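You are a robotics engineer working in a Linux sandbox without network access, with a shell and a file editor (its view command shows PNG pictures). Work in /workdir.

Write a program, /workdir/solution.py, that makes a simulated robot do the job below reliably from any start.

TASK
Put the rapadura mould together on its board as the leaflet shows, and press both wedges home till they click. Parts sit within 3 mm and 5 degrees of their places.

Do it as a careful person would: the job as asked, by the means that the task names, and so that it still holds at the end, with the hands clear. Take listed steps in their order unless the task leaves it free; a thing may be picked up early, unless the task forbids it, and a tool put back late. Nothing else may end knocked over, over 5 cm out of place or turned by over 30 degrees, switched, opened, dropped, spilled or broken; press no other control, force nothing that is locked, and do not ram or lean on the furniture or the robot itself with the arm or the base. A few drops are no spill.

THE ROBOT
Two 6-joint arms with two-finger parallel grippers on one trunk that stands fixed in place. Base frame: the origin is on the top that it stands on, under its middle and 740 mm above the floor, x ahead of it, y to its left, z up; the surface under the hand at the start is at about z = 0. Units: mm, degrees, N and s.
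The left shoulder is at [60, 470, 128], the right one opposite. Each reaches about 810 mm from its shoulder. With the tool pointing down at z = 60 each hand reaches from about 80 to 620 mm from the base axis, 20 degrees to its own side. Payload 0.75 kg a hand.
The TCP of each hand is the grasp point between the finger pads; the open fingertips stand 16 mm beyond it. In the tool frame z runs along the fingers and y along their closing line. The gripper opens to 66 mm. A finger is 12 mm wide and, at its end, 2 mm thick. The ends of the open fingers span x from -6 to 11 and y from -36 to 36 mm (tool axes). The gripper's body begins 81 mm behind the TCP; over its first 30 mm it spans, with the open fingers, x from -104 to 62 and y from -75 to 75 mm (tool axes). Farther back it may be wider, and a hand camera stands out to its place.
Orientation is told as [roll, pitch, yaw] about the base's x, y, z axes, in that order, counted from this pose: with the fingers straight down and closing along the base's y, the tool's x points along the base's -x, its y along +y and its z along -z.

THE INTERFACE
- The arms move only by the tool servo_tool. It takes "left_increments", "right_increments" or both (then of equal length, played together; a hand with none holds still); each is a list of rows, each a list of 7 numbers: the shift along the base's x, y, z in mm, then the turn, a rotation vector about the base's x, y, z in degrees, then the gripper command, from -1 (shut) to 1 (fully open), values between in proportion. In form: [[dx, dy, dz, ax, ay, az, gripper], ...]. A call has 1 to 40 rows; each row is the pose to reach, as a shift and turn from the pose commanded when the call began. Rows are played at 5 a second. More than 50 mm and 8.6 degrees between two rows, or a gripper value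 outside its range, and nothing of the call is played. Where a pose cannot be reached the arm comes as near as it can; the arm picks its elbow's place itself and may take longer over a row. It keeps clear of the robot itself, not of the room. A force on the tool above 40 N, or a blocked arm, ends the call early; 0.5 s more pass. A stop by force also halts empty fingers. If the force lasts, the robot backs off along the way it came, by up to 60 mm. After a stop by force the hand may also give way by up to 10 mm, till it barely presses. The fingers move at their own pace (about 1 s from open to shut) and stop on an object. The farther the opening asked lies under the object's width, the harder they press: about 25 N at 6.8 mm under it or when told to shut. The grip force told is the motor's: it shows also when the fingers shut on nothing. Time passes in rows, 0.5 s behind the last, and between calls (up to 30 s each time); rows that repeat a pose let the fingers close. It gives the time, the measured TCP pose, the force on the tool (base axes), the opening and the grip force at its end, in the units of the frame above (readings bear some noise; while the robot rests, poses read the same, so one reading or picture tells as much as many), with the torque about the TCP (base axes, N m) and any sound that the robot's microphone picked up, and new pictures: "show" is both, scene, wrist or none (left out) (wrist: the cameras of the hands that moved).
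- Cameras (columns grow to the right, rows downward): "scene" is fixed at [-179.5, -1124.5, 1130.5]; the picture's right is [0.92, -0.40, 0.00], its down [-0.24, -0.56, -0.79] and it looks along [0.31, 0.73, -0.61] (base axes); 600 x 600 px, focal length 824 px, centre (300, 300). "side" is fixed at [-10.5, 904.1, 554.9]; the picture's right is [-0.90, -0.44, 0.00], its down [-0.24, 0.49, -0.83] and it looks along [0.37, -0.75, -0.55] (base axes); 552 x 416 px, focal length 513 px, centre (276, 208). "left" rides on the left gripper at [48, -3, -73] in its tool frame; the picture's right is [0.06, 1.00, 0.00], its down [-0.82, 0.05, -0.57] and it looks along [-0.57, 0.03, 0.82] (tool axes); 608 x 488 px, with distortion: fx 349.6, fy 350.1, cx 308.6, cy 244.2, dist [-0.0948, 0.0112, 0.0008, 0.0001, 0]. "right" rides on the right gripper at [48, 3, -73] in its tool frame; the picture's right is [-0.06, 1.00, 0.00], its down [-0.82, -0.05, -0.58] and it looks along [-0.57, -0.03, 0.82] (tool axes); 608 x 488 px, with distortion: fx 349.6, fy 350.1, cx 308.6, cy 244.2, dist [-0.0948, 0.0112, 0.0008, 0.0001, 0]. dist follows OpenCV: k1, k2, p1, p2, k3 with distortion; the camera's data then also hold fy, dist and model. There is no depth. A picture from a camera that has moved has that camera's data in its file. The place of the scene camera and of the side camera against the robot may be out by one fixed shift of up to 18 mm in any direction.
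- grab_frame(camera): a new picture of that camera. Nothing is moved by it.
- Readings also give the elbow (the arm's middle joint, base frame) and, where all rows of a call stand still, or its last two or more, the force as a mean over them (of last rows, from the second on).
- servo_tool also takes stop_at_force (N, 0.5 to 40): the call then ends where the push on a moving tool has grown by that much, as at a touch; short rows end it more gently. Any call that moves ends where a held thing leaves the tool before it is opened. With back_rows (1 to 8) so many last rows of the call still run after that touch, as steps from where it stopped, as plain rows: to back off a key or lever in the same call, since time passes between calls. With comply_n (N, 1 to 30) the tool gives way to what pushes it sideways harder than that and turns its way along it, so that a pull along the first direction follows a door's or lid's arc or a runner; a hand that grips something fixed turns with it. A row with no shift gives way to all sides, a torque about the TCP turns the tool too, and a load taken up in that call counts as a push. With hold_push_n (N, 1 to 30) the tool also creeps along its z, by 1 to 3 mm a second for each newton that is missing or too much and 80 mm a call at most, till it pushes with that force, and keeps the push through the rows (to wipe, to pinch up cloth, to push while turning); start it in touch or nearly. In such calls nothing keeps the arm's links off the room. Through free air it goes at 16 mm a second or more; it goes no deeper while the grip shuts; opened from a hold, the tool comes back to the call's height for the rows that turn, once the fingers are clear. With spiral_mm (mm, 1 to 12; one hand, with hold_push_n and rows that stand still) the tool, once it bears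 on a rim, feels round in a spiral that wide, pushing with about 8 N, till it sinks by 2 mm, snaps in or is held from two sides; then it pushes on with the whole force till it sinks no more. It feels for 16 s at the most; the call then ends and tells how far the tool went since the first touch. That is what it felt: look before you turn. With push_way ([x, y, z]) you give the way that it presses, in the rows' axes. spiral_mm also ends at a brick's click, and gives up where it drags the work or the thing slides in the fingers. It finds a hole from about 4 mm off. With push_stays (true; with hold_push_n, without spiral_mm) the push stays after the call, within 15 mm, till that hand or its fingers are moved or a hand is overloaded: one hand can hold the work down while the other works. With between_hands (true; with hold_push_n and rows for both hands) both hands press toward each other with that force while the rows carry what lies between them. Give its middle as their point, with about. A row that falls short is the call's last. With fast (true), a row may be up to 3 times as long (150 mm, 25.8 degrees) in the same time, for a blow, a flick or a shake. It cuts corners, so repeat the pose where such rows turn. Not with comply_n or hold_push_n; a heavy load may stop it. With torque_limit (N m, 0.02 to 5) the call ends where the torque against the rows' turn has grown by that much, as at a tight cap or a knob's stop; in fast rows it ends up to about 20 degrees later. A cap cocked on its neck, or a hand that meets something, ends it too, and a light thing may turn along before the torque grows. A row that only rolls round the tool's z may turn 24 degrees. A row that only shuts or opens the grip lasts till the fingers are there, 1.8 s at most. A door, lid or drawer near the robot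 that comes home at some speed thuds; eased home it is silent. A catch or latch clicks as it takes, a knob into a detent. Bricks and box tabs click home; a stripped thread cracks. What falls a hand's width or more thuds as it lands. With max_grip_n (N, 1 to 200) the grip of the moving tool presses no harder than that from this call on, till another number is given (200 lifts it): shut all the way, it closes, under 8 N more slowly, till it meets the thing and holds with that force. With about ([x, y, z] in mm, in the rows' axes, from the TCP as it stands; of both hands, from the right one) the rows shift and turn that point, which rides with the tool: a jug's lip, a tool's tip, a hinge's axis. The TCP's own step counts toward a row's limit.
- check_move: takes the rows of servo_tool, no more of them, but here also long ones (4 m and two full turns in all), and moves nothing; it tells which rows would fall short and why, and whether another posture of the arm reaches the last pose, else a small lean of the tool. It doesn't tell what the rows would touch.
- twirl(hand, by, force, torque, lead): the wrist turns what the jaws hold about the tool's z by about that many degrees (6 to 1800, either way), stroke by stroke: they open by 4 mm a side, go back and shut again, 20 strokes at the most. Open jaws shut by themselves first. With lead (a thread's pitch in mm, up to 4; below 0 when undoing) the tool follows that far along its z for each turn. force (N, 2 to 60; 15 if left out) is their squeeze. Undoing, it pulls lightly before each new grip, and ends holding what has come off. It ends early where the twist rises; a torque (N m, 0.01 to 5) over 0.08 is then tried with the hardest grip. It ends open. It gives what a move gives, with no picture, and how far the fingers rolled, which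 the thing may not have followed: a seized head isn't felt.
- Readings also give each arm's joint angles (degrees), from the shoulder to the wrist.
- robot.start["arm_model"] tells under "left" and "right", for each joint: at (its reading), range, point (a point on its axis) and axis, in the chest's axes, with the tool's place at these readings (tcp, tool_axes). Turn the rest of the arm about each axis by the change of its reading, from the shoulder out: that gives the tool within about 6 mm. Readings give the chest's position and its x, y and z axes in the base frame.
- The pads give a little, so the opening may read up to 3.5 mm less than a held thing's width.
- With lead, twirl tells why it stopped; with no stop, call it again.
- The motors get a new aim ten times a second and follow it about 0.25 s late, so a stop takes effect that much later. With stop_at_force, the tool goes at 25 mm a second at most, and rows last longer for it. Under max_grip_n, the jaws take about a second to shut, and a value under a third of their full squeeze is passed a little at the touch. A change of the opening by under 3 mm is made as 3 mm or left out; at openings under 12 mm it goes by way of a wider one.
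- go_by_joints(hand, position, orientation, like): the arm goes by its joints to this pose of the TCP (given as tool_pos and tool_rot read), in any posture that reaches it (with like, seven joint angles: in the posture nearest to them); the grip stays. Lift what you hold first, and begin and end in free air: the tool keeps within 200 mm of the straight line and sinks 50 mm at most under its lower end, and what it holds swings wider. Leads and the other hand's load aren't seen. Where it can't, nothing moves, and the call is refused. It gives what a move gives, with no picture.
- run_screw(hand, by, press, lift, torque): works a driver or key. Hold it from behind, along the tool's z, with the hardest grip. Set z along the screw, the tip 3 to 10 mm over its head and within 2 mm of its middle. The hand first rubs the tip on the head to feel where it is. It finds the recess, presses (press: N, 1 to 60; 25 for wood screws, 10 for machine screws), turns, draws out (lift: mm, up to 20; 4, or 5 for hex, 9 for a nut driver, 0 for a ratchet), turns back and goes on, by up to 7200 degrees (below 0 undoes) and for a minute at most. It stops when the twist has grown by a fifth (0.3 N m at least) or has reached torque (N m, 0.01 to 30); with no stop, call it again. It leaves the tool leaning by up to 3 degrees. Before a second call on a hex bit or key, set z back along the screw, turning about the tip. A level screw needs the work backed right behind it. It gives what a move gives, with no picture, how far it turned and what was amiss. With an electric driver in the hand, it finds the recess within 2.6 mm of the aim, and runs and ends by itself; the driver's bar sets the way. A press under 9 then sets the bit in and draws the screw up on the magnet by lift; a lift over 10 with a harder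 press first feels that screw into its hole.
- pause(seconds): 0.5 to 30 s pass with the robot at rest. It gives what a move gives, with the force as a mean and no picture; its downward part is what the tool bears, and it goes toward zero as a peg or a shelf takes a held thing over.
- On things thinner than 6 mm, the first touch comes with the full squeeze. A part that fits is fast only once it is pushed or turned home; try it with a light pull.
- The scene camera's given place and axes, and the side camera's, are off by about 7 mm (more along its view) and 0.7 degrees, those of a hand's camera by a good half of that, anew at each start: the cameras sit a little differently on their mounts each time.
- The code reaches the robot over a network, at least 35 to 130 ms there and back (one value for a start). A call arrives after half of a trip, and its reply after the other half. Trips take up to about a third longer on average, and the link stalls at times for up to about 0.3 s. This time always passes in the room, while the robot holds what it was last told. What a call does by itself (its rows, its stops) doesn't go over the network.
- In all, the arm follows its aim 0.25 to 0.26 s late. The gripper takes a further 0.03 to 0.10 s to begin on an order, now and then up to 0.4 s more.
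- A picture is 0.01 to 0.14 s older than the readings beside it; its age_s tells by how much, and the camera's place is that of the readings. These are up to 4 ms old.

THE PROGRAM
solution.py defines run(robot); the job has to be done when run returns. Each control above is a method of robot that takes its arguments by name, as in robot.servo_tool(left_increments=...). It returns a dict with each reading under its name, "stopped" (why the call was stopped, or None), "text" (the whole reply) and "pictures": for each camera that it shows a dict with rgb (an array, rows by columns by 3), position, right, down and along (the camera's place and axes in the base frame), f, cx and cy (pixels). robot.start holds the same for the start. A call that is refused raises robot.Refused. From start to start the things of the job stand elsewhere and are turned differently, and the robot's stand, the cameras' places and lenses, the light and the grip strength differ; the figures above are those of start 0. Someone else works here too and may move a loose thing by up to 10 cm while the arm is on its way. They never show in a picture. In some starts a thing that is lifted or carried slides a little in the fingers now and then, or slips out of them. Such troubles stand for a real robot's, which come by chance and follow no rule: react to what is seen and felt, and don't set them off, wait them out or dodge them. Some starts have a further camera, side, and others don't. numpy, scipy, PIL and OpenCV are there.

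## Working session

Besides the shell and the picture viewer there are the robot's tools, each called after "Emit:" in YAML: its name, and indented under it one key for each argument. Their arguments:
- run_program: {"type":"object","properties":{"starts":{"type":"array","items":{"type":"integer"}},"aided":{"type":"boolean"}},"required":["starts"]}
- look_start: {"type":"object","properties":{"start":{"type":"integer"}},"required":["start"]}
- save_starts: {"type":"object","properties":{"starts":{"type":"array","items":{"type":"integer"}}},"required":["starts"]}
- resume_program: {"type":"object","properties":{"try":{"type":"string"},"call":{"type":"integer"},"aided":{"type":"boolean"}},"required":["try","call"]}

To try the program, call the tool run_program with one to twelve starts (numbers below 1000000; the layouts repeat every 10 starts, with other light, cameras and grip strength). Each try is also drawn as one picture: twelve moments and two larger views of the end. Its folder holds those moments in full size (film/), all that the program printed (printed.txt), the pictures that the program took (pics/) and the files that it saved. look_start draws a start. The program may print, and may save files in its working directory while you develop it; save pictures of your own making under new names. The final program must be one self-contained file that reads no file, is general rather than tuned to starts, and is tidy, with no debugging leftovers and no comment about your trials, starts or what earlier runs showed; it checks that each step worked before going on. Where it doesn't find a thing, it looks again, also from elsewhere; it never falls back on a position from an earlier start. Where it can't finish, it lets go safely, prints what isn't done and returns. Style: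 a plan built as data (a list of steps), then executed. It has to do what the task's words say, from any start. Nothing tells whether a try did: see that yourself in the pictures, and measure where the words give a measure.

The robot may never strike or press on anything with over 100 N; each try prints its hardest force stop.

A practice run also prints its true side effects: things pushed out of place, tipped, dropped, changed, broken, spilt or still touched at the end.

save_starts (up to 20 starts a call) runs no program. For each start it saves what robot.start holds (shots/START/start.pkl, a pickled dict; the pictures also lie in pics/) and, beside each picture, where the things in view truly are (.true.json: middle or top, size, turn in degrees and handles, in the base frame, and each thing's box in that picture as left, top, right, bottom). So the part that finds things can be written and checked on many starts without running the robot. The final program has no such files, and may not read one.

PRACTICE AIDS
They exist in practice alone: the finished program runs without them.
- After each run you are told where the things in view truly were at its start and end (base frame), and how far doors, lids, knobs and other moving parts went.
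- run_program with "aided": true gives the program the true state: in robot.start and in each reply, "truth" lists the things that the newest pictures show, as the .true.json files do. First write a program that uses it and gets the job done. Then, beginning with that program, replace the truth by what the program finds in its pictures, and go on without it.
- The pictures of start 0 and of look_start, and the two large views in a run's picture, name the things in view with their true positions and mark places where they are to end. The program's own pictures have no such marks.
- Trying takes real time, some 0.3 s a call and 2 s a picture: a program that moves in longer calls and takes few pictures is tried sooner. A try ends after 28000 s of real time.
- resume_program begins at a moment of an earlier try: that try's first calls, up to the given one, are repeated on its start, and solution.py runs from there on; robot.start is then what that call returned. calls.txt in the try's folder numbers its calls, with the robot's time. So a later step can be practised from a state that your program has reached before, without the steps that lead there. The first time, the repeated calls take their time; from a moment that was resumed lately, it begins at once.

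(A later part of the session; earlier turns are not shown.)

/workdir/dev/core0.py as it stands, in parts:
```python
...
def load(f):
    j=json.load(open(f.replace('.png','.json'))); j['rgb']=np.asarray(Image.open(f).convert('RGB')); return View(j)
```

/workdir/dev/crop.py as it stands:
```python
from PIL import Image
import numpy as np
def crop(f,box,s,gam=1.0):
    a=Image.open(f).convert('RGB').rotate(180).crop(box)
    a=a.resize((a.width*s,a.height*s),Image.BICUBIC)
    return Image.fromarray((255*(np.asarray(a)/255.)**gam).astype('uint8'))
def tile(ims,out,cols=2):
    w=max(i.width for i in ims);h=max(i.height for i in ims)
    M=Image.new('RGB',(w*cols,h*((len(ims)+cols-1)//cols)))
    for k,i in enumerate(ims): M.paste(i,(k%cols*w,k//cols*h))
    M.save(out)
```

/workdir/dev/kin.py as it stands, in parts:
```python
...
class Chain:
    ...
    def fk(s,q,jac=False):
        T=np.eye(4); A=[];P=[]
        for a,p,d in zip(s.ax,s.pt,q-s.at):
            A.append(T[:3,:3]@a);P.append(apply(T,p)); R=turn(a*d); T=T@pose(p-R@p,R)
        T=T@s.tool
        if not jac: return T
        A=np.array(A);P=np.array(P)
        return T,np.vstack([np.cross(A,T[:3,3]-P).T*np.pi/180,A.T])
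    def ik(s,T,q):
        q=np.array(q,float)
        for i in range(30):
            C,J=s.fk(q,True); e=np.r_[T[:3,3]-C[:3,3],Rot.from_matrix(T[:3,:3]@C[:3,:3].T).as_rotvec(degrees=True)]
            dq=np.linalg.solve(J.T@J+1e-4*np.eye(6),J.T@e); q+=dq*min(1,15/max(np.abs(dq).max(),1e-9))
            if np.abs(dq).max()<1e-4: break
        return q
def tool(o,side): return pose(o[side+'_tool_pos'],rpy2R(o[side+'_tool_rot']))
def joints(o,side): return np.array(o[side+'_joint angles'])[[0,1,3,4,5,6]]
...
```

```bash
cd /workdir; cat dev/kin.py; echo ------; cat dev/exp_base.py; echo ------; cat dev/ba2.py | head -80; echo -----; sed -n 1,60p dev/ba.py; echo ----; cat dev/fing.py
```

```text
import sys; sys.path.insert(0,'dev')
from core0 import *
import pickle
def rpy2R(r): return Rot.from_euler('xyz',r,degrees=True).as_matrix()@R0
class Chain:
    def __init__(s,m,chest=(0,0,128.)):
        k=[0,1,3,4,5,6]; s.at=np.array(m['at'])[k]; s.pt=np.array(m['point'])[k]+chest; s.ax=np.array(m['axis'])[k]; s.ax/=np.linalg.norm(s.ax,axis=1)[:,None]
        s.tool=pose(np.array(m['tcp'])+chest,Rot.from_matrix(np.array(m['tool_axes']).T).as_matrix()); s.rng=np.array(m['range'])[k]
    def fk(s,q,jac=False):
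        T=np.eye(4); A=[];P=[]
        for a,p,d in zip(s.ax,s.pt,q-s.at):
            A.append(T[:3,:3]@a);P.append(apply(T,p)); R=turn(a*d); T=T@pose(p-R@p,R)
        T=T@s.tool
        if not jac: return T
        A=np.array(A);P=np.array(P)
        return T,np.vstack([np.cross(A,T[:3,3]-P).T*np.pi/180,A.T])
    def ik(s,T,q):
        q=np.array(q,float)
        for i in range(30):
            C,J=s.fk(q,True); e=np.r_[T[:3,3]-C[:3,3],Rot.from_matrix(T[:3,:3]@C[:3,:3].T).as_rotvec(degrees=True)]
            dq=np.linalg.solve(J.T@J+1e-4*np.eye(6),J.T@e); q+=dq*min(1,15/max(np.abs(dq).max(),1e-9))
            if np.abs(dq).max()<1e-4: break
        return q
def tool(o,side): return pose(o[side+'_tool_pos'],rpy2R(o[side+'_tool_rot']))
def joints(o,side): return np.array(o[side+'_joint angles'])[[0,1,3,4,5,6]]
np.set_printoptions(suppress=True,linewidth=220,precision=2)
if __name__=='__main__':
    S=pickle.load(open('shots/0/start.pkl','rb')); log=pickle.load(open('runs/003_start0/log.pkl','rb'))
    C={s:Chain(S['arm_model'][s]) for s in ('left','right')}; prev={s:joints(S,s) for s in C}
    for o in log[:36]:
        s,p,r,g=o['cmd']; q=joints(o,s); T,J=C[s].fk(q,True); qm=C[s].ik(tool(o,s),q); qc=C[s].ik(pose(p,rpy2R(r)),q)
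        tau=J[:3].T@np.array(o[s+'_wrist_force'])*180/np.pi/1000+J[3:].T@np.array(o[s+'_wrist_torque'])
        print(s[0],'fkerr',np.round(T[:3,3]-o[s+'_tool_pos'],1),'moved',np.round(qm-prev[s]).astype(int),'lag',qc-qm,'tau',tau); prev[s]=qm
------
import numpy as np, pickle
from scipy.spatial.transform import Rotation as Rot
R0=np.diag([-1.,1,-1])
def pose(p=(0,0,0), R=np.eye(3)):
    T=np.eye(4); T[:3,:3]=R; T[:3,3]=p; return T
def turn(v): return Rot.from_rotvec(v,degrees=True).as_matrix()
def apply(T,P): return np.asarray(P)@T[:3,:3].T+T[:3,3]
def rpy2R(r): return Rot.from_euler('xyz',r,degrees=True).as_matrix()@R0
class Chain:
    def __init__(s,m,chest=(0,0,128.)):
        k=[0,1,3,4,5,6]; s.at=np.array(m['at'])[k]; s.pt=np.array(m['point'])[k]+chest; s.ax=np.array(m['axis'])[k]; s.ax/=np.linalg.norm(s.ax,axis=1)[:,None]
        s.tool=pose(np.array(m['tcp'])+chest,Rot.from_matrix(np.array(m['tool_axes']).T).as_matrix()); s.rng=np.array(m['range'])[k]
    def fk(s,q,jac=False):
        T=np.eye(4); A=[];P=[]
        for a,p,d in zip(s.ax,s.pt,q-s.at):
            A.append(T[:3,:3]@a);P.append(apply(T,p)); R=turn(a*d); T=T@pose(p-R@p,R)
        T=T@s.tool
        if not jac: return T
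        A=np.array(A);P=np.array(P)
        return T,np.vstack([np.cross(A,T[:3,3]-P).T*np.pi/180,A.T])
    def ik(s,T,q):
        q=np.array(q,float)
        for i in range(30):
            C,J=s.fk(q,True); e=np.r_[T[:3,3]-C[:3,3],Rot.from_matrix(T[:3,:3]@C[:3,:3].T).as_rotvec(degrees=True)]
            dq=np.linalg.solve(J.T@J+1e-4*np.eye(6),J.T@e); q+=dq*min(1,15/max(np.abs(dq).max(),1e-9))
            if np.abs(dq).max()<1e-4: break
        return q
def tool(o,side): return pose(o[side+'_tool_pos'],rpy2R(o[side+'_tool_rot']))
def joints(o,side): return np.array(o[side+'_joint angles'])[[0,1,3,4,5,6]]
class Arm:
    def __init__(s,robot,side,log):
        s.r=robot; s.side=side; s.log=log; s.o=robot.start
        s.C=Chain(robot.start['arm_model'][side]); s.T=tool(robot.start,side); s.T[:3,:3]=R0; s.g=1.
    def play(s,Ts,tag='',**kw):
        rows=[[*map(float,T[:3,3]-s.T[:3,3]),*map(float,Rot.from_matrix(T[:3,:3]@s.T[:3,:3].T).as_rotvec(degrees=True)),s.g] for T in Ts]
        s.o=s.r.servo_tool(**{s.side+'_increments':rows},**kw); s.T=Ts[-1]
        s.o['cmd']=(s.side,s.T,tag); s.log.append(s.o)
        if s.o['stopped']: print(s.o['stopped'])
    def go(s,p,rpy,**kw):
        R=rpy2R(rpy); d=np.array(p,float)-s.T[:3,3]; rv=Rot.from_matrix(R@s.T[:3,:3].T).as_rotvec(degrees=True)
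        n=max(1,int(np.ceil(max(np.linalg.norm(d)/40,np.linalg.norm(rv)/7))))
        s.play([pose(s.T[:3,3]+d*k/n,turn(rv*k/n)@s.T[:3,:3]) for k in range(1,n+1)],'go',**kw)
------
import sys; sys.path.insert(0,'dev')
from core0 import *
from crop import tile
import pickle
from ba import board
GB=pickle.load(open('dev/ba.pkl','rb'))[0]
def longs(g):
    g=type('G',(),g); prof=[(-g.a,0),(g.a,0),(g.a,g.h)]
    for x in (1.5*g.p,.5*g.p,-.5*g.p,-1.5*g.p):
        prof+=[(x+g.w+g.c,g.h),(x+g.w,g.h-g.cz),(x+g.w,g.n),(x-g.w,g.n),(x-g.w,g.h-g.cz),(x-g.w-g.c,g.h)]
    return [Prism(prof+[(-g.a,g.h)],1,-g.t,g.t)]
def cross(g):
    g=type('G',(),g); prof=[(g.a,g.h),(-g.a,g.h),(-g.a,0)]
    for x in (-g.p,0,g.p):
        prof+=[(x-g.w,0),(x-g.w,g.n),(x+g.w,g.n),(x+g.w,0)]
    return [Prism(prof+[(g.a,0)],1,-g.t,g.t)]
def wedge(g):
    g=type('G',(),g); return [Prism([(0,0),(g.b,0),(g.t,g.h),(0,g.h)],1,-g.w,g.w)]
A='runs/002_start0/pics/';B='runs/003_start0/pics/'
def run(mk,G,fix,items,out):
    V=[load(f) for f,_ in items]; Ts=[]; rng=np.random.default_rng(0)
    for v,(f,Tw) in zip(V,items):
        best=None
        for k in range(14):
            T=inv(v.pose)@Tw; T=nudge(T,np.r_[rng.normal(0,5,3),rng.normal(0,.7,3)],np.zeros(3))
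            r=fit(v,mk(G),T,spreads=(12,8,5,3,2),pivot=np.array([0,0,20.]),sig=(10,10,10,2,2,2))
            if best is None or r[1]>best[1]: best=r
        Ts.append(best[0]); print(f,round(best[1],2))
    keys=list(G); G0=dict(G)
    for outer in range(6):
        ms=[]
        for k,v in enumerate(V):
            Ts[k],sc,m=fit(v,mk(G),Ts[k],spreads=(4,2.5) if outer<3 else (2,1.2),ret=True,pivot=np.array([0,0,20.]),sig=(3,3,3,1,1,1)); ms.append(m)
        def res(x):
            g=dict(zip(keys,x[:len(keys)])); E=np.concatenate([p.edges() for p in mk(g)]); o=[]
            for k,v in enumerate(V):
                idx,fr,tg,n,w=ms[k]; T=nudge(Ts[k],x[len(keys)+6*k:][:6],np.array([0,0,20.]))
                o.append(((v.project(apply(T,E[idx,0]+(E[idx,1]-E[idx,0])*fr[:,None]))-tg)*n).sum(1)*np.sqrt(w))
            o.append([(g[fix]-G0[fix])*1000]); return np.concatenate(o)
        x=np.r_[[G[k] for k in keys],np.zeros(6*len(V))]
        for it in range(2):
            r0=res(x); J=np.stack([(res(x+1e-3*e)-r0)/1e-3 for e in np.eye(len(x))],1); x=x-np.linalg.solve(J.T@J+1e-1*np.eye(len(x)),J.T@r0)
        G=dict(zip(keys,x)); Ts=[nudge(T,x[len(keys)+6*k:][:6],np.array([0,0,20.])) for k,T in enumerate(Ts)]
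    print({k:round(float(v),2) for k,v in G.items()},np.sqrt(np.mean(res(x)**2)))
    return [draw(V[k],[(mk(G),Ts[k])],1) for k in out]
W=lambda x,y,a,z=0:pose([x,y,z],turn([0,0,a]))
ims=run(longs,dict(a=140,h=41,p=70,w=7,c=3,cz=3,n=23,t=6),'a',[(A+'019_left.png',W(391,372,-13)),(A+'019_left.png',W(352,455,-6)),(B+'033_left.png',W(352,455,-6)),(B+'035_left.png',W(352,455,-6)),(B+'035_left.png',W(444,538,13)),(B+'033_left.png',W(444,538,13)),(B+'036_left.png',W(444,538,13)),(B+'038_left.png',W(444,538,13))],[0,2])
ims+=run(cross,dict(a=92,h=36,p=66,w=7,n=18,t=6),'a',[(B+'009_right.png',W(281,-154,-94)),(B+'010_right.png',W(281,-154,-94)),(B+'010_right.png',W(357,-166,-92)),(B+'002_right.png',W(409,-197,-102)),(B+'004_right.png',W(409,-197,-102)),(B+'024_left.png',W(409,-197,-102))],[0,1])
ims+=run(wedge,dict(b=8,t=21,h=62,w=15),'w',[(B+f'{k:03d}_right.png',W(497,-145+9,-86,6)) for k in (2,3,4,6,10)]+[(B+f'{k:03d}_right.png',W(493,-91+9,-86,6)) for k in (3,6)],[2,3])
tile(ims,'v/m.png',3)
-----
import sys; sys.path.insert(0,'dev')
from core0 import *
from crop import tile
from scipy.optimize import least_squares
import pickle
G=dict(a=175.4,b=110,h=28.8,gl=141.2,p=66.1,gw=6.6,gc=1.5,gd=5,l0=-138,l1=-112,lc=4,lh=26,ly0=15.2,ly1=51,r0=126.8,rb=122,r1=150.4,rh=26,my0=17,my1=49)
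def board(g):
    g=type('G',(),g); h=g.h
    prof=[(-g.b,0),(g.b,0),(g.b,h)]
    for y in (g.p,0,-g.p):
        prof+=[(y+g.gw+g.gc,h),(y+g.gw,h-g.gc),(y+g.gw,h-g.gd),(y-g.gw,h-g.gd),(y-g.gw,h-g.gc),(y-g.gw-g.gc,h)]
    prof+=[(-g.b,h)]
    S=[Prism(prof,0,-g.gl,g.gl),box(g.gl,g.a,-g.b,g.b,0,h),box(-g.a,-g.gl,-g.b,g.b,0,h)]
    for y0,y1,m0,m1 in ((g.ly0,g.ly1,g.my0,g.my1),(-g.ly1,-g.ly0,-g.my1,-g.my0)):
        S.append(Prism([(g.l0,h),(g.l1,h),(g.l1,h+g.lh-g.lc),(g.l1-g.lc,h+g.lh),(g.l0,h+g.lh)],1,m0,m1))
        S.append(Prism([(g.rb,h),(g.r1,h),(g.r1,h+g.rh),(g.r0,h+g.rh)],1,y0,y1))
    return S
A='runs/002_start0/pics/';B='runs/003_start0/pics/'
files=[A+f'{k:03d}_left.png' for k in (11,12,13,14,16,17,18)]+[A+f'{k:03d}_right.png' for k in (22,24,25)]+[B+f'{k:03d}_left.png' for k in (18,19,21,22,23,24,26,27,28,30,31,32)]+[B+f'{k:03d}_right.png' for k in (11,13)]
if __name__=='__main__':
    V=[load(f) for f in files]; Tb=pose([369.2,155.7,0],turn([0,0,-89.4]))
    Ts=[]
    for v,f in zip(V,files):
        best=None
        for rx in (-2,0,2):
            T=nudge(inv(v.pose)@Tb,np.array([0,0,0,rx,0,0]),inv(inv(v.pose)@Tb)[:3,3])
            r=fit(v,board(G),T,spreads=(16,12,8,5,3,2))
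            if best is None or r[1]>best[1]: best=r
        Ts.append(best[0])
    keys=list(G)
    for outer in range(5):
        ms=[]
        for k,v in enumerate(V):
            Ts[k],sc,m=fit(v,board(G),Ts[k],spreads=(4,2.5) if outer<2 else (2,1.2),ret=True); ms.append(m)
        def res(x):
            g=dict(zip(keys,x[:len(keys)])); E=np.concatenate([p.edges() for p in board(g)]); out=[]
            for k,v in enumerate(V):
                idx,fr,tg,n,w=ms[k]; T=nudge(Ts[k],x[len(keys)+6*k:][:6],inv(Ts[k])[:3,3])
                out.append(((v.project(apply(T,E[idx,0]+(E[idx,1]-E[idx,0])*fr[:,None]))-tg)*n).sum(1)*np.sqrt(w))
            out.append([(g['b']-110)*1000]); return np.concatenate(out)
        x=np.r_[[G[k] for k in keys],np.zeros(6*len(V))]
        for it in range(2):
            r0=res(x); J=np.stack([(res(x+1e-3*e)-r0)/1e-3 for e in np.eye(len(x))],1); x=x-np.linalg.solve(J.T@J+1e-2*np.eye(len(x)),J.T@r0)
        G=dict(zip(keys,x)); Ts=[nudge(T,x[len(keys)+6*k:][:6],inv(T)[:3,3]) for k,T in enumerate(Ts)]
        print({k:round(float(v),2) for k,v in G.items()},np.sqrt(np.mean(res(x)**2)))
    pickle.dump((G,Ts),open('dev/ba.pkl','wb'))
    for v,f,T in zip(V,files,Ts):
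        C=Tb@inv(T); (f[-22:],np.round(v.pose[:3,3]),np.round(C[:3,3]-v.pose[:3,3],1),np.round(Rot.from_matrix(C[:3,:3]@v.pose[:3,:3].T).as_rotvec(degrees=True),2))
    tile([draw(V[k],[(board(G),Ts[k])],1.4) for k in (11,17,19,9)],'v/m.png')
----
from kin import *
from crop import *
from scipy.optimize import least_squares
def nominal(side):
    Xs=[]
    for s in range(20):
        S=pickle.load(open(f'shots/{s}/start.pkl','rb')); Xs.append(inv(tool(S,side))@View(S['pictures'][side]).pose)
    P=np.array([X[:3,3] for X in Xs]); R=Rot.from_matrix([X[:3,:3] for X in Xs]); print(side,P.mean(0),P.std(0),R.mean().as_rotvec(degrees=True),R.as_rotvec(degrees=True).std(0))
    return pose(P.mean(0),R.mean().as_matrix())
X0={s:nominal(s) for s in ('left','right')}
B='runs/003_start0/pics/'
v=load(B+'032_left.png')
obs={66:[[(170,325),(178,292),(87,0),(0,262)],[(427,342),(422,305),(550,0),(607,302)]],33:[[(232,329),(238,295),(175,0),(0,242)],[(363,339),(361,303),(447,0),(607,283)]]}
def fpts(g,op,sg): return (g+[0,op/2,0])*[1,sg,1]
def ld(v,X,P,Q,uv):
    c=v.project(apply(inv(X),P+(Q-P)*np.linspace(-.2,1.6,400)[:,None])); d=np.linalg.norm(c-uv,axis=1); k=min(d.argmin(),398); t=c[k+1]-c[k]; t/=np.linalg.norm(t); return t[0]*(uv-c[k])[1]-t[1]*(uv-c[k])[0]
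def res(x):
    g=x[:12].reshape(4,3); X=X0['left']@pose(x[12:15],turn(x[15:18])); o=[]
    for op in obs:
        for sg,uv in zip((1,-1),obs[op]):
            uv=np.array([607,487])-np.array(uv); P=fpts(g,op,sg); c=v.project(apply(inv(X),P[:2])); o+=list((c-uv[:2]).ravel())+[ld(v,X,P[1],P[2],uv[2]),ld(v,X,P[0],P[3],uv[3])]
    return np.r_[o,x[12:15]/3,x[15:18]/.4,g[2,2]+35,g[3,1]-28,(g[3,0]-15)*.1]
r=least_squares(res,np.r_[6,0,16,-6,0,16,-25,3,-40,25,20,-30,np.zeros(6)]); print(r.x,r.fun)
g=r.x[:12].reshape(4,3)
items=[]
for s in range(20):
    S=pickle.load(open(f'shots/{s}/start.pkl','rb'))
    for side in X0: items.append((View(S['pictures'][side]),65.9,(s,side)))
items+=[(load(B+f),op,(0,'left')) for f,op in (('032_left.png',65.9),('036_left.png',33),('038_left.png',33),('052_left.png',33.3),('035_left.png',65.9))]
ids=sorted({i[2] for i in items}); off=np.zeros((len(ids),6))
def spts(g,op):
    P=[];Dn=[]
    for sg in (1,-1):
        A,B_,C,D=fpts(g,op,sg)
        for a,b,n in ((A,B_,6),(B_,C,20),(A,D,20)):
            f=np.linspace(.12 if n==6 else .04,.88,n)[:,None]; P.append(a+(b-a)*f); Dn.append(np.tile((b-a)/np.linalg.norm(b-a),(n,1)))
    return np.vstack(P),np.vstack(Dn)
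for sp in (25,16,10,6,4,2,1.5,1.2):
    ms=[]
    for v,op,i in items:
        X=X0[i[1]]@pose(off[ids.index(i),:3],turn(off[ids.index(i),3:])); P,Dn=spts(g,op); uv=v.project(apply(inv(X),P)); t=v.project(apply(inv(X),P+.1*Dn))-uv; t/=np.linalg.norm(t,axis=1)[:,None]+1e-9; n=np.stack([-t[:,1],t[:,0]],1)
        o,gr=v.steps(uv,n,int(2.5*sp+1)); w=gr**2/(gr**2+.15**2)*np.exp(-.5*(o/sp)**2); k=w.argmax(1); ok=(uv>5).all(1)&(uv<[602,482]).all(1)
        ms.append((uv+o[np.arange(len(k)),k][:,None]*n,n,w.max(1)*ok))
    def res(x):
        g=x[:12].reshape(4,3); f=x[12:].reshape(-1,6); o=[]
        for (v,op,i),(tg,n,w) in zip(items,ms):
            k=ids.index(i); X=X0[i[1]]@pose(f[k,:3],turn(f[k,3:])); o.append(((v.project(apply(inv(X),spts(g,op)[0]))-tg)*n).sum(1)*np.sqrt(w)/sp)
        return np.r_[np.concatenate(o),(f/[2.5,2.5,2.5,.4,.4,.4]).ravel(),100*(g[2,2]+35),100*(g[3,1]-28)]
    x=np.r_[g.ravel(),off.ravel()]; r0=res(x); J=np.stack([(res(x+1e-3*e)-r0)/1e-3 for e in np.eye(len(x))],1); x=x-np.linalg.solve(J.T@J+1e-6*np.eye(len(x)),J.T@r0)
    g=x[:12].reshape(4,3); off=x[12:].reshape(-1,6)
print(g, off.std(0), off.mean(0)); print(np.array([m[2].mean() for m in ms])); print(off[:6])
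# root line
X=X0['left']@pose(off[0,:3],turn(off[0,3:]))
for uv in [(123,258),(0,257),(465,279),(607,288)]:
    r=cv2.undistortPoints(np.array([[[607.-uv[0],487-uv[1]]]]),np.array([[349.6,0,308.1],[0,350.1,243.7],[0,0,1]]),v.dist)[0,0]; d=X[:3,:3]@np.r_[r,1]; print(X[:3,3]+d*(-40-X[2,3])/d[2])
```

View /workdir/start0/pics/000_scene.png

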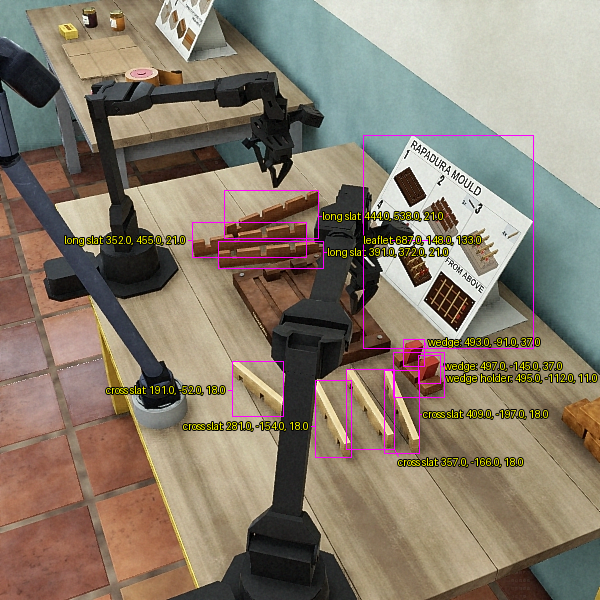

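```bash
cd /workdir; cat dev/mont.py; cat dev/crop.py; ls runs/004_start0/pics runs/005_start0/pics | head -60; python3 - <<'E'
import json,glob
j=json.load(open(glob.glob('shots/3/pics/*scene*.true.json')[0])); print(json.dumps(j)[:2500])
import pickle
S=pickle.load(open('shots/3/start.pkl','rb')); print(S.keys()); print(S['arm_model']['left']); print({k:v for k,v in S['pictures']['left'].items() if k!='rgb'})
E
```

```text
import sys
from PIL import Image, ImageDraw
def mont(files,out,cols=3,scale=1.0,rot=False):
    ims=[Image.open(f).convert('RGB') for f in files]
    if rot: ims=[i.rotate(180) for i in ims]
    w=int(max(i.width for i in ims)*scale); h=int(max(i.height for i in ims)*scale)
    rows=(len(ims)+cols-1)//cols
    M=Image.new('RGB',(w*cols,h*rows))
    for k,(i,f) in enumerate(zip(ims,files)):
        i=i.resize((int(i.width*scale),int(i.height*scale)),Image.LANCZOS)
        ImageDraw.Draw(i).text((3,3),f.split('/')[-1],fill=(255,255,0))
        M.paste(i,((k%cols)*w,(k//cols)*h))
    M.save(out)
if __name__=='__main__':
    a=sys.argv[1:]
    mont(a[4:],a[0],int(a[1]),float(a[2]),a[3]=='r')
from PIL import Image
import numpy as np
def crop(f,box,s,gam=1.0):
    a=Image.open(f).convert('RGB').rotate(180).crop(box)
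    a=a.resize((a.width*s,a.height*s),Image.BICUBIC)
    return Image.fromarray((255*(np.asarray(a)/255.)**gam).astype('uint8'))
def tile(ims,out,cols=2):
    w=max(i.width for i in ims);h=max(i.height for i in ims)
    M=Image.new('RGB',(w*cols,h*((len(ims)+cols-1)//cols)))
    for k,i in enumerate(ims): M.paste(i,(k%cols*w,k//cols*h))
    M.save(out)
runs/004_start0/pics:
000_left.json
000_left.png
000_right.json
000_right.png
000_scene.json
000_scene.png
000_side.json
000_side.png
005_left.json
005_left.png
007_left.json
007_left.png
009_left.json
009_left.png
011_left.json
011_left.png
014_left.json
014_left.png
016_left.json
016_left.png
018_left.json
018_left.png
021_left.json
021_left.png
023_left.json
023_left.png
025_left.json
025_left.png
028_left.json
028_left.png
030_left.json
030_left.png
032_left.json
032_left.png
035_left.json
035_left.png
037_left.json
037_left.png
039_left.json
039_left.png
041_left.json
041_left.png
048_left.json
048_left.png
050_left.json
050_left.png
052_left.json
052_left.png
055_left.json
055_left.png
057_left.json
057_left.png
059_left.json
059_left.png
061_left.json
061_left.png
064_left.json
064_left.png
066_left.json
{"time_s": 0.0, "things": [{"name": "long slat", "centre": [328.0, 348.0, 21.0], "size": [280.0, 12.0, 41.0], "yaw": -1.0, "tilt": 0, "foot_top_z": [0.0, 41.0], "box": [158, 206, 268, 247]}, {"name": "long slat", "centre": [459.0, 423.0, 21.0], "size": [280.0, 12.0, 41.0], "yaw": 8.0, "tilt": 0, "foot_top_z": [0.0, 41.0], "box": [228, 184, 276, 212]}, {"name": "long slat", "centre": [437.0, 539.0, 21.0], "size": [280.0, 12.0, 41.0], "yaw": 10.0, "tilt": 0, "foot_top_z": [0.0, 41.0], "box": [203, 150, 289, 190]}, {"name": "cross slat", "centre": [211.0, -189.0, 18.0], "size": [184.0, 12.0, 36.0], "yaw": -114.0, "tilt":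 0, "foot_top_z": [0.0, 36.0], "box": [242, 421, 278, 590]}, {"name": "cross slat", "centre": [337.0, -159.0, 18.0], "size": [184.0, 12.0, 36.0], "yaw": -80.0, "tilt": 0, "foot_top_z": [0.0, 36.0], "box": [316, 383, 414, 520]}, {"name": "cross slat", "centre": [409.0, -191.0, 18.0], "size": [184.0, 12.0, 36.0], "yaw": -91.0, "tilt": 0, "foot_top_z": [0.0, 36.0], "box": [391, 385, 478, 532]}, {"name": "cross slat", "centre": [461.0, -138.0, 18.0], "size": [184.0, 12.0, 36.0], "yaw": -87.0, "tilt": 0, "foot_top_z": [0.0, 36.0], "box": [406, 348, 498, 478]}, {"name": "wedge", "centre": [520.0, -37.0, 37.0], "size": [21.0, 30.0, 62.0], "yaw": -99.0, "tilt": 2, "foot_top_z": [6.0, 68.0], "box": [436, 311, 470, 345]}, {"name": "wedge", "centre": [512.0, -90.0, 37.0], "size": [21.0, 30.0, 62.0], "yaw": -99.0, "tilt": 2, "foot_top_z": [6.0, 68.0], "box": [449, 338, 486, 373]}, {"name": "wedge holder", "centre": [517.0, -58.0, 11.0], "size": [110.0, 44.0, 22.0], "yaw": -99.0, "tilt": 0, "foot_top_z": [0.0, 22.0], "box": [425, 327, 488, 396]}, {"name": "leaflet", "centre": [694.0, 76.0, 133.0], "size": [420.0, 193.0, 265.0], "yaw": -95.0, "tilt": 0, "foot_top_z": [0.0, 265.0], "box": [407, 67, 600, 389]}]}
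dict_keys(['stopped', 'text', 't', 'left_tool_pos', 'left_tool_rot', 'left_wrist_force', 'left_wrist_torque', 'left_opening', 'left_gripper_force', 'left_joint angles', 'left_elbow', 'right_tool_pos', 'right_tool_rot', 'right_wrist_force', 'right_wrist_torque', 'right_opening', 'right_gripper_force', 'right_joint angles', 'right_elbow', 'chest position', 'chest axes', 'pictures', 'arm_model'])
{'at': [38.67, 0.51, 0.0, 79.61, 0.0, 100.65, 38.53], 'range': [[-175.0, 175.0], [-104.0, 70.0], [0.0, 0.0], [2.0, 178.0], [-175.0, 175.0], [-105.0, 126.0], [-175.0, 175.0]], 'point': [[60.0, 470.0, -48.0], [60.0, 470.0, 0.0], [60.0, 470.0, 0.0], [108.6, 431.1, 299.5], [262.4, 308.0, 333.8], [339.4, 246.5, 351.0], [338.3, 247.3, 246.2]], 'axis': [[0.0, 0.0, -1.0], [0.6248, 0.7808, 0.0], [0.0, 0.0, 0.0], [0.6248, 0.7808, 0.0], [-0.7692, 0.6155, -0.1715], [0.6248, 0.7808, 0.0001], [0.0105, -0.0085, 0.9999]], 'slides': [False, False, False, False, False, False, False], 'tcp': [337.3, 248.1, 151.2], 'tool_axes': [[-1.0, 0.0016, 0.0097], [0.0017, 1.0, 0.0085], [-0.0097, 0.0085, -0.9999]]}
{'position': array([290.1, 245.2, 351.4]), 'right': array([-0.0594,  0.9982,  0.0089]), 'down': array([0.8213, 0.0438, 0.5689]), 'along': array([ 0.5674,  0.0412, -0.8225]), 'f': 349.6, 'cx': 308.6, 'cy': 244.2, 'fy': 350.1, 'dist': array([-0.0948,  0.0112,  0.0008,  0.0001,  0.    ]), 'model': 'radial', 'age_s': 0.018}
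```

```bash
cd /workdir; sed -n '/^class Arm/,$p' solution.py | sed -n 14,120p; head -c 5000 runs/005_start0/printed.txt; ls runs/005_start0 runs/004_start0; cat dev/an4.py
```

```text
def run(robot):
    log=[]
    L=Arm(robot,'left',log); R=Arm(robot,'right',log)
    R.go([300,-300,250],[0,0,0])
    L.go([340,470,130],[0,0,0])
    def show(): 
        o=L.o; print(np.round(L.T[:3,3],1),np.round(np.array(o['left_tool_pos'])-L.T[:3,3],1),o['left_tool_rot'],o['left_joint angles'],o['left_wrist_force'])
    def step(d,n=1,hold=0):
        T=L.T.copy(); Ts=[pose(T[:3,3]+np.array(d)*(k+1)/n,T[:3,:3]) for k in range(n)]; L.play(Ts+[Ts[-1]]*hold); show()
    step([30,30,0],3,2)
    for k in range(5): step([0,0,0])
    for k in range(10): step([.5,.5,0])
    print('held'); 
    for k in range(8): step([.5,.5,0],1,3)
    print('2mm')
    for k in range(8): step([2,2,0],1,1)
    print('10mm')
    for k in range(5): step([10,10,0],3,1)
[370. 500. 130.] [-5.9 -0.6  0.2] [0.0, 0.5, -0.1] [-5.5, -6.4, 0.0, 116.5, 0.0, 70.5, -5.6] [-5.8, -0.8, -1.4]
[370. 500. 130.] [-5.7 -0.5  0.3] [0.0, 0.5, -0.1] [-5.5, -6.4, 0.0, 116.5, 0.0, 70.5, -5.6] [-5.7, -1.3, -0.8]
[370. 500. 130.] [-5.4 -0.5  0.5] [0.0, 0.4, -0.1] [-5.5, -6.4, 0.0, 116.4, 0.0, 70.5, -5.6] [-5.7, -1.1, -0.7]
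[370. 500. 130.] [-5.3 -0.4  0.5] [0.0, 0.4, 0.0] [-5.5, -6.4, 0.0, 116.4, 0.0, 70.5, -5.6] [-4.0, -0.2, -1.3]
[370. 500. 130.] [-5.2 -0.3  0.7] [0.0, 0.4, 0.0] [-5.5, -6.4, 0.0, 116.3, 0.0, 70.5, -5.6] [-5.3, -1.3, -0.2]
[370. 500. 130.] [-5.  -0.3  0.7] [0.0, 0.4, 0.0] [-5.5, -6.4, 0.0, 116.3, 0.0, 70.5, -5.6] [-4.1, -0.9, -0.3]
[370.5 500.5 130. ] [-5.4 -0.7  0.6] [0.0, 0.4, 0.0] [-5.5, -6.3, 0.0, 116.3, 0.0, 70.5, -5.6] [-5.2, -0.1, -2.3]
[371. 501. 130.] [-4.4 -1.   1.6] [0.0, 0.3, -0.1] [-5.6, -6.2, 0.0, 116.0, 0.0, 70.5, -5.7] [-5.5, -0.9, -1.4]
[371.5 501.5 130. ] [-4.9 -0.8  1.2] [0.0, 0.3, -0.1] [-5.7, -6.2, 0.0, 116.0, 0.0, 70.5, -5.8] [-5.4, -1.1, -2.5]
[372. 502. 130.] [-5.4 -0.7  1.2] [0.0, 0.3, -0.1] [-5.8, -6.1, 0.0, 115.9, 0.0, 70.5, -6.0] [-6.5, -0.7, -2.9]
[372.5 502.5 130. ] [-5.5 -0.4  1.1] [0.0, 0.3, -0.1] [-6.0, -6.0, 0.0, 115.9, 0.0, 70.5, -6.1] [-5.2, -0.6, -1.7]
[373. 503. 130.] [-5.3 -0.7  0.8] [0.0, 0.4, -0.1] [-6.0, -5.8, 0.0, 115.7, 0.0, 70.5, -6.1] [-6.4, -0.7, -3.3]
[373.5 503.5 130. ] [-5.6 -1.1  1. ] [0.0, 0.3, -0.1] [-6.0, -5.8, 0.0, 115.6, 0.0, 70.5, -6.1] [-6.1, -1.7, -2.3]
[374. 504. 130.] [-5.8 -1.1  1.1] [0.0, 0.3, -0.1] [-6.1, -5.8, 0.0, 115.6, 0.0, 70.6, -6.3] [-4.9, -1.7, -2.8]
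[374.5 504.5 130. ] [-4.9 -1.3  1.3] [0.0, 0.3, -0.1] [-6.1, -5.6, 0.0, 115.3, 0.0, 70.6, -6.3] [-5.6, -0.5, -2.3]
[375. 505. 130.] [-5.1 -1.   1. ] [0.0, 0.4, -0.1] [-6.3, -5.5, 0.0, 115.3, 0.0, 70.6, -6.4] [-5.8, -1.1, -1.8]
held
[375.5 505.5 130. ] [-5.1 -0.6  0.4] [-0.1, 0.5, -0.1] [-6.4, -5.2, 0.0, 115.1, 0.0, 70.6, -6.5] [-5.6, -1.5, -2.4]
[376. 506. 130.] [-5.3 -0.3  0.7] [-0.1, 0.4, 0.0] [-6.5, -5.2, 0.0, 115.0, 0.0, 70.6, -6.6] [-5.4, -1.4, -1.8]
[376.5 506.5 130. ] [-5.3 -0.2  0.9] [-0.1, 0.4, 0.0] [-6.7, -5.2, 0.0, 114.9, 0.0, 70.6, -6.8] [-5.8, -1.9, -2.0]
[377. 507. 130.] [-5.1 -0.6  0.7] [-0.1, 0.4, 0.0] [-6.7, -4.9, 0.0, 114.8, 0.0, 70.7, -6.8] [-5.0, -0.6, -2.6]
[377.5 507.5 130. ] [-4.8 -0.1  0.3] [-0.1, 0.5, 0.0] [-6.8, -4.8, 0.0, 114.6, 0.0, 70.7, -6.9] [-6.2, -1.4, -1.8]
[378. 508. 130.] [-4.9 -0.5  0.6] [-0.1, 0.4, 0.0] [-6.9, -4.7, 0.0, 114.5, 0.0, 70.7, -6.9] [-4.6, -0.3, -1.3]
[378.5 508.5 130. ] [-4.7 -0.7  0.2] [-0.1, 0.4, 0.0] [-6.9, -4.6, 0.0, 114.4, 0.0, 70.7, -7.0] [-5.6, -2.1, -2.3]
[379. 509. 130.] [-4.  -0.4  1. ] [-0.1, 0.3, 0.0] [-7.0, -4.4, 0.0, 114.1, 0.0, 70.7, -7.1] [-5.2, -1.4, -2.1]
2mm
[381. 511. 130.] [-4.   0.   0.7] [-0.1, 0.4, -0.1] [-7.3, -4.0, 0.0, 113.7, 0.0, 70.7, -7.4] [-6.7, -2.1, -1.8]
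[383. 513. 130.] [-4.7 -1.3  1.1] [-0.1, 0.3, -0.1] [-7.5, -3.8, 0.0, 113.3, 0.0, 70.8, -7.6] [-6.8, -0.5, -2.0]
[385. 515. 130.] [-4.1 -1.   0.9] [-0.1, 0.3, -0.1] [-7.8, -3.3, 0.0, 112.8, 0.0, 70.9, -8.0] [-6.6, -0.2, -2.1]
[387. 517. 130.] [-4.3 -1.   0.5] [-0.1, 0.4, -0.1] [-8.1, -2.8, 0.0, 112.4, 0.0, 70.9, -8.3] [-5.8, -0.8, -2.0]
[389. 519. 130.] [-4.1 -0.9  1.2] [-0.1, 0.3, 0.0] [-8.4, -2.5, 0.0, 111.8, 0.0, 71.0, -8.5] [-6.5, -0.7, -3.0]
[391. 521. 130.] [-4.3 -0.9  0.6] [-0.1, 0.4, 0.0] [-8.7, -2.0, 0.0, 111.4, 0.0, 71.1, -8.8] [-5.7, -1.5, -1.9]
[393. 523. 130.] [-4.  -1.1  0.2] [-0.1, 0.4, 0.0] [-9.0, -1.5, 0.0, 110.8, 0.0, 71.1, -9.1] [-6.3, -1.1, -3.1]
[395. 525. 130.] [-4.6 -1.   0.5] [-0.1, 0.3, -0.1] [-9.3, -1.3, 0.0, 110.5, 0.0, 71.1, -9.5] [-6.3, -1.9, -2.2]
10mm
[405. 535. 130.] [-4.9 -1.9  0.7] [-0.1, 0.3, 0.0] [-10.5, 0.7, 0.0, 108.2, 0.0, 71.5, -10.6] [-7.2, -2.4, -2.5]
[415. 545. 130.] [-3.3 -0.5 -0.4] [-0.1, 0.3, 0.0] [-12.0, 3.2, 0.0, 105.3, 0.0, 71.9, -12.1] [-6.4, -2.4, -2.6]
[425. 555. 130.] [-4.  -1.4 -0.3] [-0.1, 0.4, -0.1] [-13.1, 5.2, 0.0, 102.7, 0.0, 72.6, -13.2] [-6.4, -2.6, -2.4]
[435. 565. 130.] [-3.7 -2.2 -0.3] [-0.2, 0.4, 0.0] [-14.1, 7.4, 0.0, 99.8, 0.1, 73.3, -14.2] [-7.0, -2.0, -2.7]
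[445. 575. 130.] [-2.8 -2.1  0.9] [-0.2, 0.4, -0.1] [-15.1, 9.7, 0.0, 96.4, 0.1, 74.4, -15.3] [-6.4, -1.9, -2.4]
runs/004_start0:
calls.txt
film
film.png
log.pkl
pics
printed.txt
solution.py

runs/005_start0:
calls.txt
film
film.png
pics
printed.txt
solution.py
from kin import *
from ba import board
GB=pickle.load(open('dev/ba.pkl','rb'))[0]; B=board(GB)
Tb=pose([369.2,155.7,0],turn([0,0,-89.4]))
S,log=pickle.load(open('runs/004_start0/log.pkl','rb')); C={s:Chain(S['arm_model'][s]) for s in ('left','right')}
for seg in (log[1:37],log[76:112]):
    out=[];X=None
    for o in seg:
        s=o['cmd'][0]
        if o['pictures']:
            v=View(o['pictures'][s])
            if X is None: X=inv(tool(o,s))@v.pose
            T,sc,H=fit(v,B,inv(v.pose)@Tb,spreads=(16,12,8,5,3,2,1.2))
            if sc<.55: continue
            Cw=Tb@inv(T)@inv(X); r=[]
            for A in (v.pose@inv(X),tool(o,s),C[s].fk(joints(o,s))):
                D=inv(A)@Cw; r.append(np.r_[D[:3,3],Rot.from_matrix(D[:3,:3]).as_rotvec(degrees=True)])
            out.append(r)
    out=np.array(out); print(len(out)); print(out.std(0)); print(np.diff(out,axis=0).std(0)/1.41)
```

```bash
cd /workdir; cat > dev/an5.py <<'E'
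from kin import *
for d in ('004_start0','004_start13'):
    S,log=pickle.load(open(f'runs/{d}/log.pkl','rb')); C={s:Chain(S['arm_model'][s]) for s in ('left','right')}
    L=[];Tq=[]
    for o in log:
        s,Tc,tag=o['cmd']; q=joints(o,s); T,J=C[s].fk(q,True); qm=C[s].ik(tool(o,s),q); qc=C[s].ik(Tc,q)
        tau=J[:3].T@np.array(o[s+'_wrist_force'])*180/np.pi/1000+J[3:].T@np.array(o[s+'_wrist_torque'])
        L.append(qc-qm);Tq.append(tau)
    L=np.array(L);Tq=np.array(Tq)
    for j in range(6):
        p=np.polyfit(L[:,j],Tq[:,j],1); print(d,j,'k',p,'corr',np.corrcoef(L[:,j],Tq[:,j])[0,1].round(2),'lag pct',np.percentile(L[:,j],[2,10,25,50,75,90,98]))
E
cd /workdir; PYTHONPATH=dev python3 dev/an5.py; python3 dev/mont.py v/m.png 5 0.5 n $(for k in 0 1 2 3 4 5 6 7 8 9 10 11 12 13 14 15 16 17 18 19; do ls shots/$k/pics/*scene.png; done)
```

```text
Traceback (most recent call last):
  File "/workdir/dev/an5.py", line 1, in <module>
    from kin import *
  File "/workdir/dev/kin.py", line 2, in <module>
    from core0 import *
  File "/workdir/dev/core0.py", line 1, in <module>
    import numpy as np, cv2, json
ModuleNotFoundError: No module named 'cv2'
```

View /workdir/v/m.png

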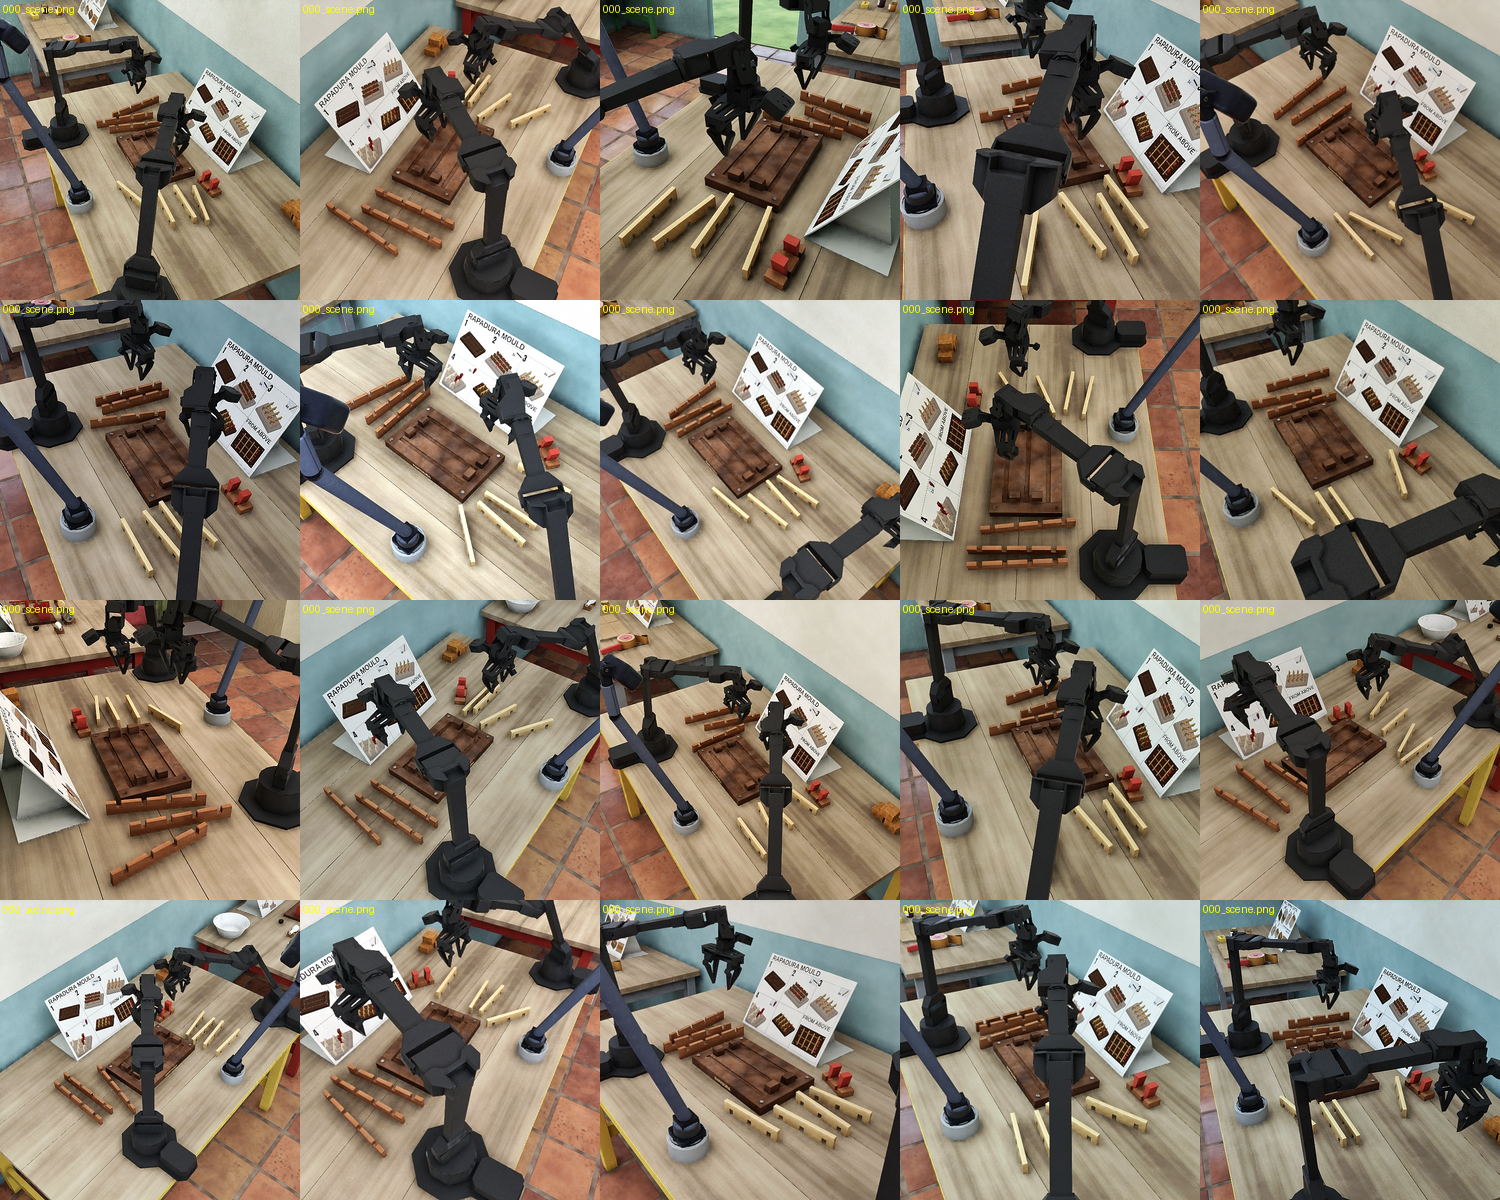

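```bash
cd /workdir; echo $PYTHONPATH; python3 dev/an5.py; python3 --version; python3 - <<'E'
import pickle,numpy as np
np.set_printoptions(suppress=True,linewidth=200)
for k in range(20):
    S=pickle.load(open(f'shots/{k}/start.pkl','rb')); print(k,S['left_tool_pos'],S['left_tool_rot'],S['right_tool_pos'],S['right_tool_rot'],S['chest position'],S['arm_model']['left']['point'][1],S['arm_model']['right']['point'][1])
print(S['text'])
E
```

```text
004_start0 0 k [-0.47  0.  ] corr -0.35 lag pct [-0.38 -0.22 -0.05  0.05  0.21  0.31  0.44]
004_start0 1 k [0.21 0.38] corr 0.25 lag pct [-2.57 -1.95 -1.44 -0.75 -0.19  0.2   0.5 ]
004_start0 2 k [-1.18  0.45] corr -0.4 lag pct [-0.82 -0.53 -0.2   0.33  0.77  1.2   1.7 ]
004_start0 3 k [-0.12 -0.04] corr -0.29 lag pct [-0.76 -0.63 -0.4  -0.23  0.06  0.33  0.52]
004_start0 4 k [-1.03 -1.03] corr -0.45 lag pct [-2.21 -1.99 -1.37 -0.95 -0.36 -0.17  0.25]
004_start0 5 k [-0.05  0.01] corr -0.53 lag pct [-0.48 -0.23 -0.03  0.16  0.36  0.53  0.65]
004_start13 0 k [-0.08 -0.01] corr -0.07 lag pct [-0.29 -0.21 -0.    0.11  0.32  0.42  0.52]
004_start13 1 k [0.47 0.64] corr 0.44 lag pct [-2.31 -1.95 -1.55 -0.86 -0.03  0.15  0.26]
004_start13 2 k [-1.95  1.16] corr -0.53 lag pct [-0.46 -0.23 -0.04  0.62  0.96  1.5   1.85]
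004_start13 3 k [-0.12 -0.03] corr -0.34 lag pct [-0.8  -0.63 -0.51 -0.29  0.08  0.38  0.47]
004_start13 4 k [-0.92 -1.18] corr -0.38 lag pct [-2.49 -2.22 -1.78 -1.07 -0.66 -0.27  0.05]
004_start13 5 k [-0.05  0.01] corr -0.55 lag pct [-0.43 -0.2   0.01  0.26  0.44  0.65  0.78]
Python 3.13.15
0 [358.1, 317.9, 269.3] [0.4, 0.5, -0.1] [342.9, -88.7, 232.2] [-0.6, 0.5, 0.0] [-0.1, 0.1, 127.9] [60.0, 470.0, 0.0] [60.0, -470.0, 0.0]
1 [343.3, 239.2, 233.9] [0.5, 0.3, 0.0] [350.2, -52.7, 231.1] [-0.6, 0.6, 0.1] [-0.0, 0.2, 128.1] [60.0, 470.0, 0.0] [60.0, -470.0, 0.0]
2 [377.6, 271.8, 233.6] [0.5, 0.5, -0.1] [344.7, -81.6, 231.6] [-0.7, 0.5, 0.0] [0.1, -0.0, 127.9] [60.0, 470.0, 0.0] [60.0, -470.0, 0.0]
3 [337.3, 248.2, 279.1] [0.5, 0.6, -0.1] [348.3, -64.8, 231.2] [-0.7, 0.6, 0.1] [0.1, -0.1, 128.1] [60.0, 470.0, 0.0] [60.0, -470.0, 0.0]
4 [304.6, 337.7, 304.1] [0.3, 0.3, 0.0] [289.9, -0.9, 230.5] [-0.7, 0.3, 0.1] [-0.1, 0.1, 128.1] [60.0, 470.0, 0.0] [60.0, -470.0, 0.0]
5 [314.9, 275.9, 282.8] [0.4, 0.4, -0.1] [352.2, -38.6, 231.9] [-0.6, 0.4, 0.1] [0.0, 0.0, 128.0] [60.0, 470.0, 0.0] [60.0, -470.0, 0.0]
6 [332.4, 254.7, 259.3] [0.4, 0.4, -0.1] [352.0, -43.8, 231.1] [-0.7, 0.4, 0.0] [0.0, 0.1, 128.0] [60.0, 470.0, 0.0] [60.0, -470.0, 0.0]
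7 [294.3, 297.7, 335.5] [0.3, 0.4, -0.1] [395.9, -470.5, 204.8] [0.0, 0.5, 0.1] [-0.1, 0.1, 127.9] [60.0, 470.0, 0.0] [60.0, -470.0, 0.0]
8 [354.5, 222.9, 233.5] [0.4, 0.5, 0.0] [342.8, -87.6, 232.5] [-0.6, 0.4, 0.1] [0.2, -0.0, 127.8] [60.0, 470.0, 0.0] [60.0, -470.0, 0.0]
9 [278.1, 219.3, 325.0] [0.4, 0.3, -0.1] [395.5, -470.6, 204.4] [0.0, 0.5, 0.0] [-0.0, 0.0, 128.0] [60.0, 470.0, 0.0] [60.0, -470.0, 0.0]
10 [276.2, 222.4, 327.3] [0.5, 0.3, -0.1] [342.5, -90.1, 232.1] [-0.6, 0.4, 0.1] [-0.0, -0.1, 127.9] [60.0, 470.0, 0.0] [60.0, -470.0, 0.0]
11 [425.7, 321.2, 233.5] [0.3, 0.6, -0.1] [285.1, -51.5, 258.8] [-0.6, 0.5, 0.2] [-0.1, -0.1, 128.0] [60.0, 470.0, 0.0] [60.0, -470.0, 0.0]
12 [352.9, 224.7, 233.2] [0.5, 0.6, -0.1] [352.5, -38.8, 230.9] [-0.7, 0.4, 0.1] [-0.1, -0.0, 128.0] [60.0, 470.0, 0.0] [60.0, -470.0, 0.0]
13 [346.3, 235.4, 233.3] [0.5, 0.4, -0.1] [351.6, -43.3, 230.9] [-0.7, 0.6, 0.1] [-0.0, -0.0, 127.7] [60.0, 470.0, 0.0] [60.0, -470.0, 0.0]
14 [377.1, 414.8, 301.1] [0.2, 0.5, 0.0] [289.3, -19.8, 231.2] [-0.8, 0.4, 0.1] [0.1, 0.0, 127.8] [60.0, 470.0, 0.0] [60.0, -470.0, 0.0]
15 [288.7, 205.7, 287.1] [0.4, 0.4, 0.2] [348.6, -62.0, 231.8] [-0.6, 0.4, 0.1] [-0.0, -0.1, 128.1] [60.0, 470.0, 0.0] [60.0, -470.0, 0.0]
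16 [364.4, 347.2, 278.4] [0.3, 0.5, -0.1] [349.3, -62.0, 231.3] [-0.7, 0.5, 0.0] [0.1, 0.2, 128.0] [60.0, 470.0, 0.0] [60.0, -470.0, 0.0]
17 [312.7, 278.3, 277.3] [0.3, 0.4, -0.1] [396.7, -470.7, 271.7] [0.0, 0.6, 0.1] [0.1, 0.0, 128.1] [60.0, 470.0, 0.0] [60.0, -470.0, 0.0]
18 [289.8, 203.9, 295.4] [0.3, 0.3, 0.0] [289.2, -18.9, 231.4] [-0.8, 0.4, 0.1] [0.0, -0.0, 127.9] [60.0, 470.0, 0.0] [60.0, -470.0, 0.0]
19 [341.6, 241.5, 234.0] [0.4, 0.4, 0.0] [396.2, -470.5, 230.8] [0.0, 0.5, 0.0] [-0.2, -0.1, 128.0] [60.0, 470.0, 0.0] [60.0, -470.0, 0.0]
t: 0.0
left_tool_pos: [341.6, 241.5, 234.0]
left_tool_rot: [0.4, 0.4, 0.0]
left_wrist_force: [0.0, -0.6, 0.1]
left_wrist_torque: [0.01, -0.06, 0.03]
left_opening: 66.1
left_gripper_force: 0.1
left_joint angles: [39.1, 1.0, 0.0, 87.6, 0.0, 91.9, 39.0]
left_elbow: [110.0, 428.8, 427.0]
right_tool_pos: [396.2, -470.5, 230.8]
right_tool_rot: [0.0, 0.5, 0.0]
right_wrist_force: [0.0, 0.1, 0.3]
right_wrist_torque: [-0.01, 0.01, 0.0]
right_opening: 66.1
right_gripper_force: 0.0
right_joint angles: [-0.1, -4.1, 0.0, 94.2, 0.0, 90.4, -0.2]
right_elbow: [98.0, -469.9, 431.9]
chest position: [-0.2, -0.1, 128.0]
chest axes: [[1.0, 0.0, 0.0], [0.0, 1.0, 0.0], [0.0, 0.0, 1.0]]
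```

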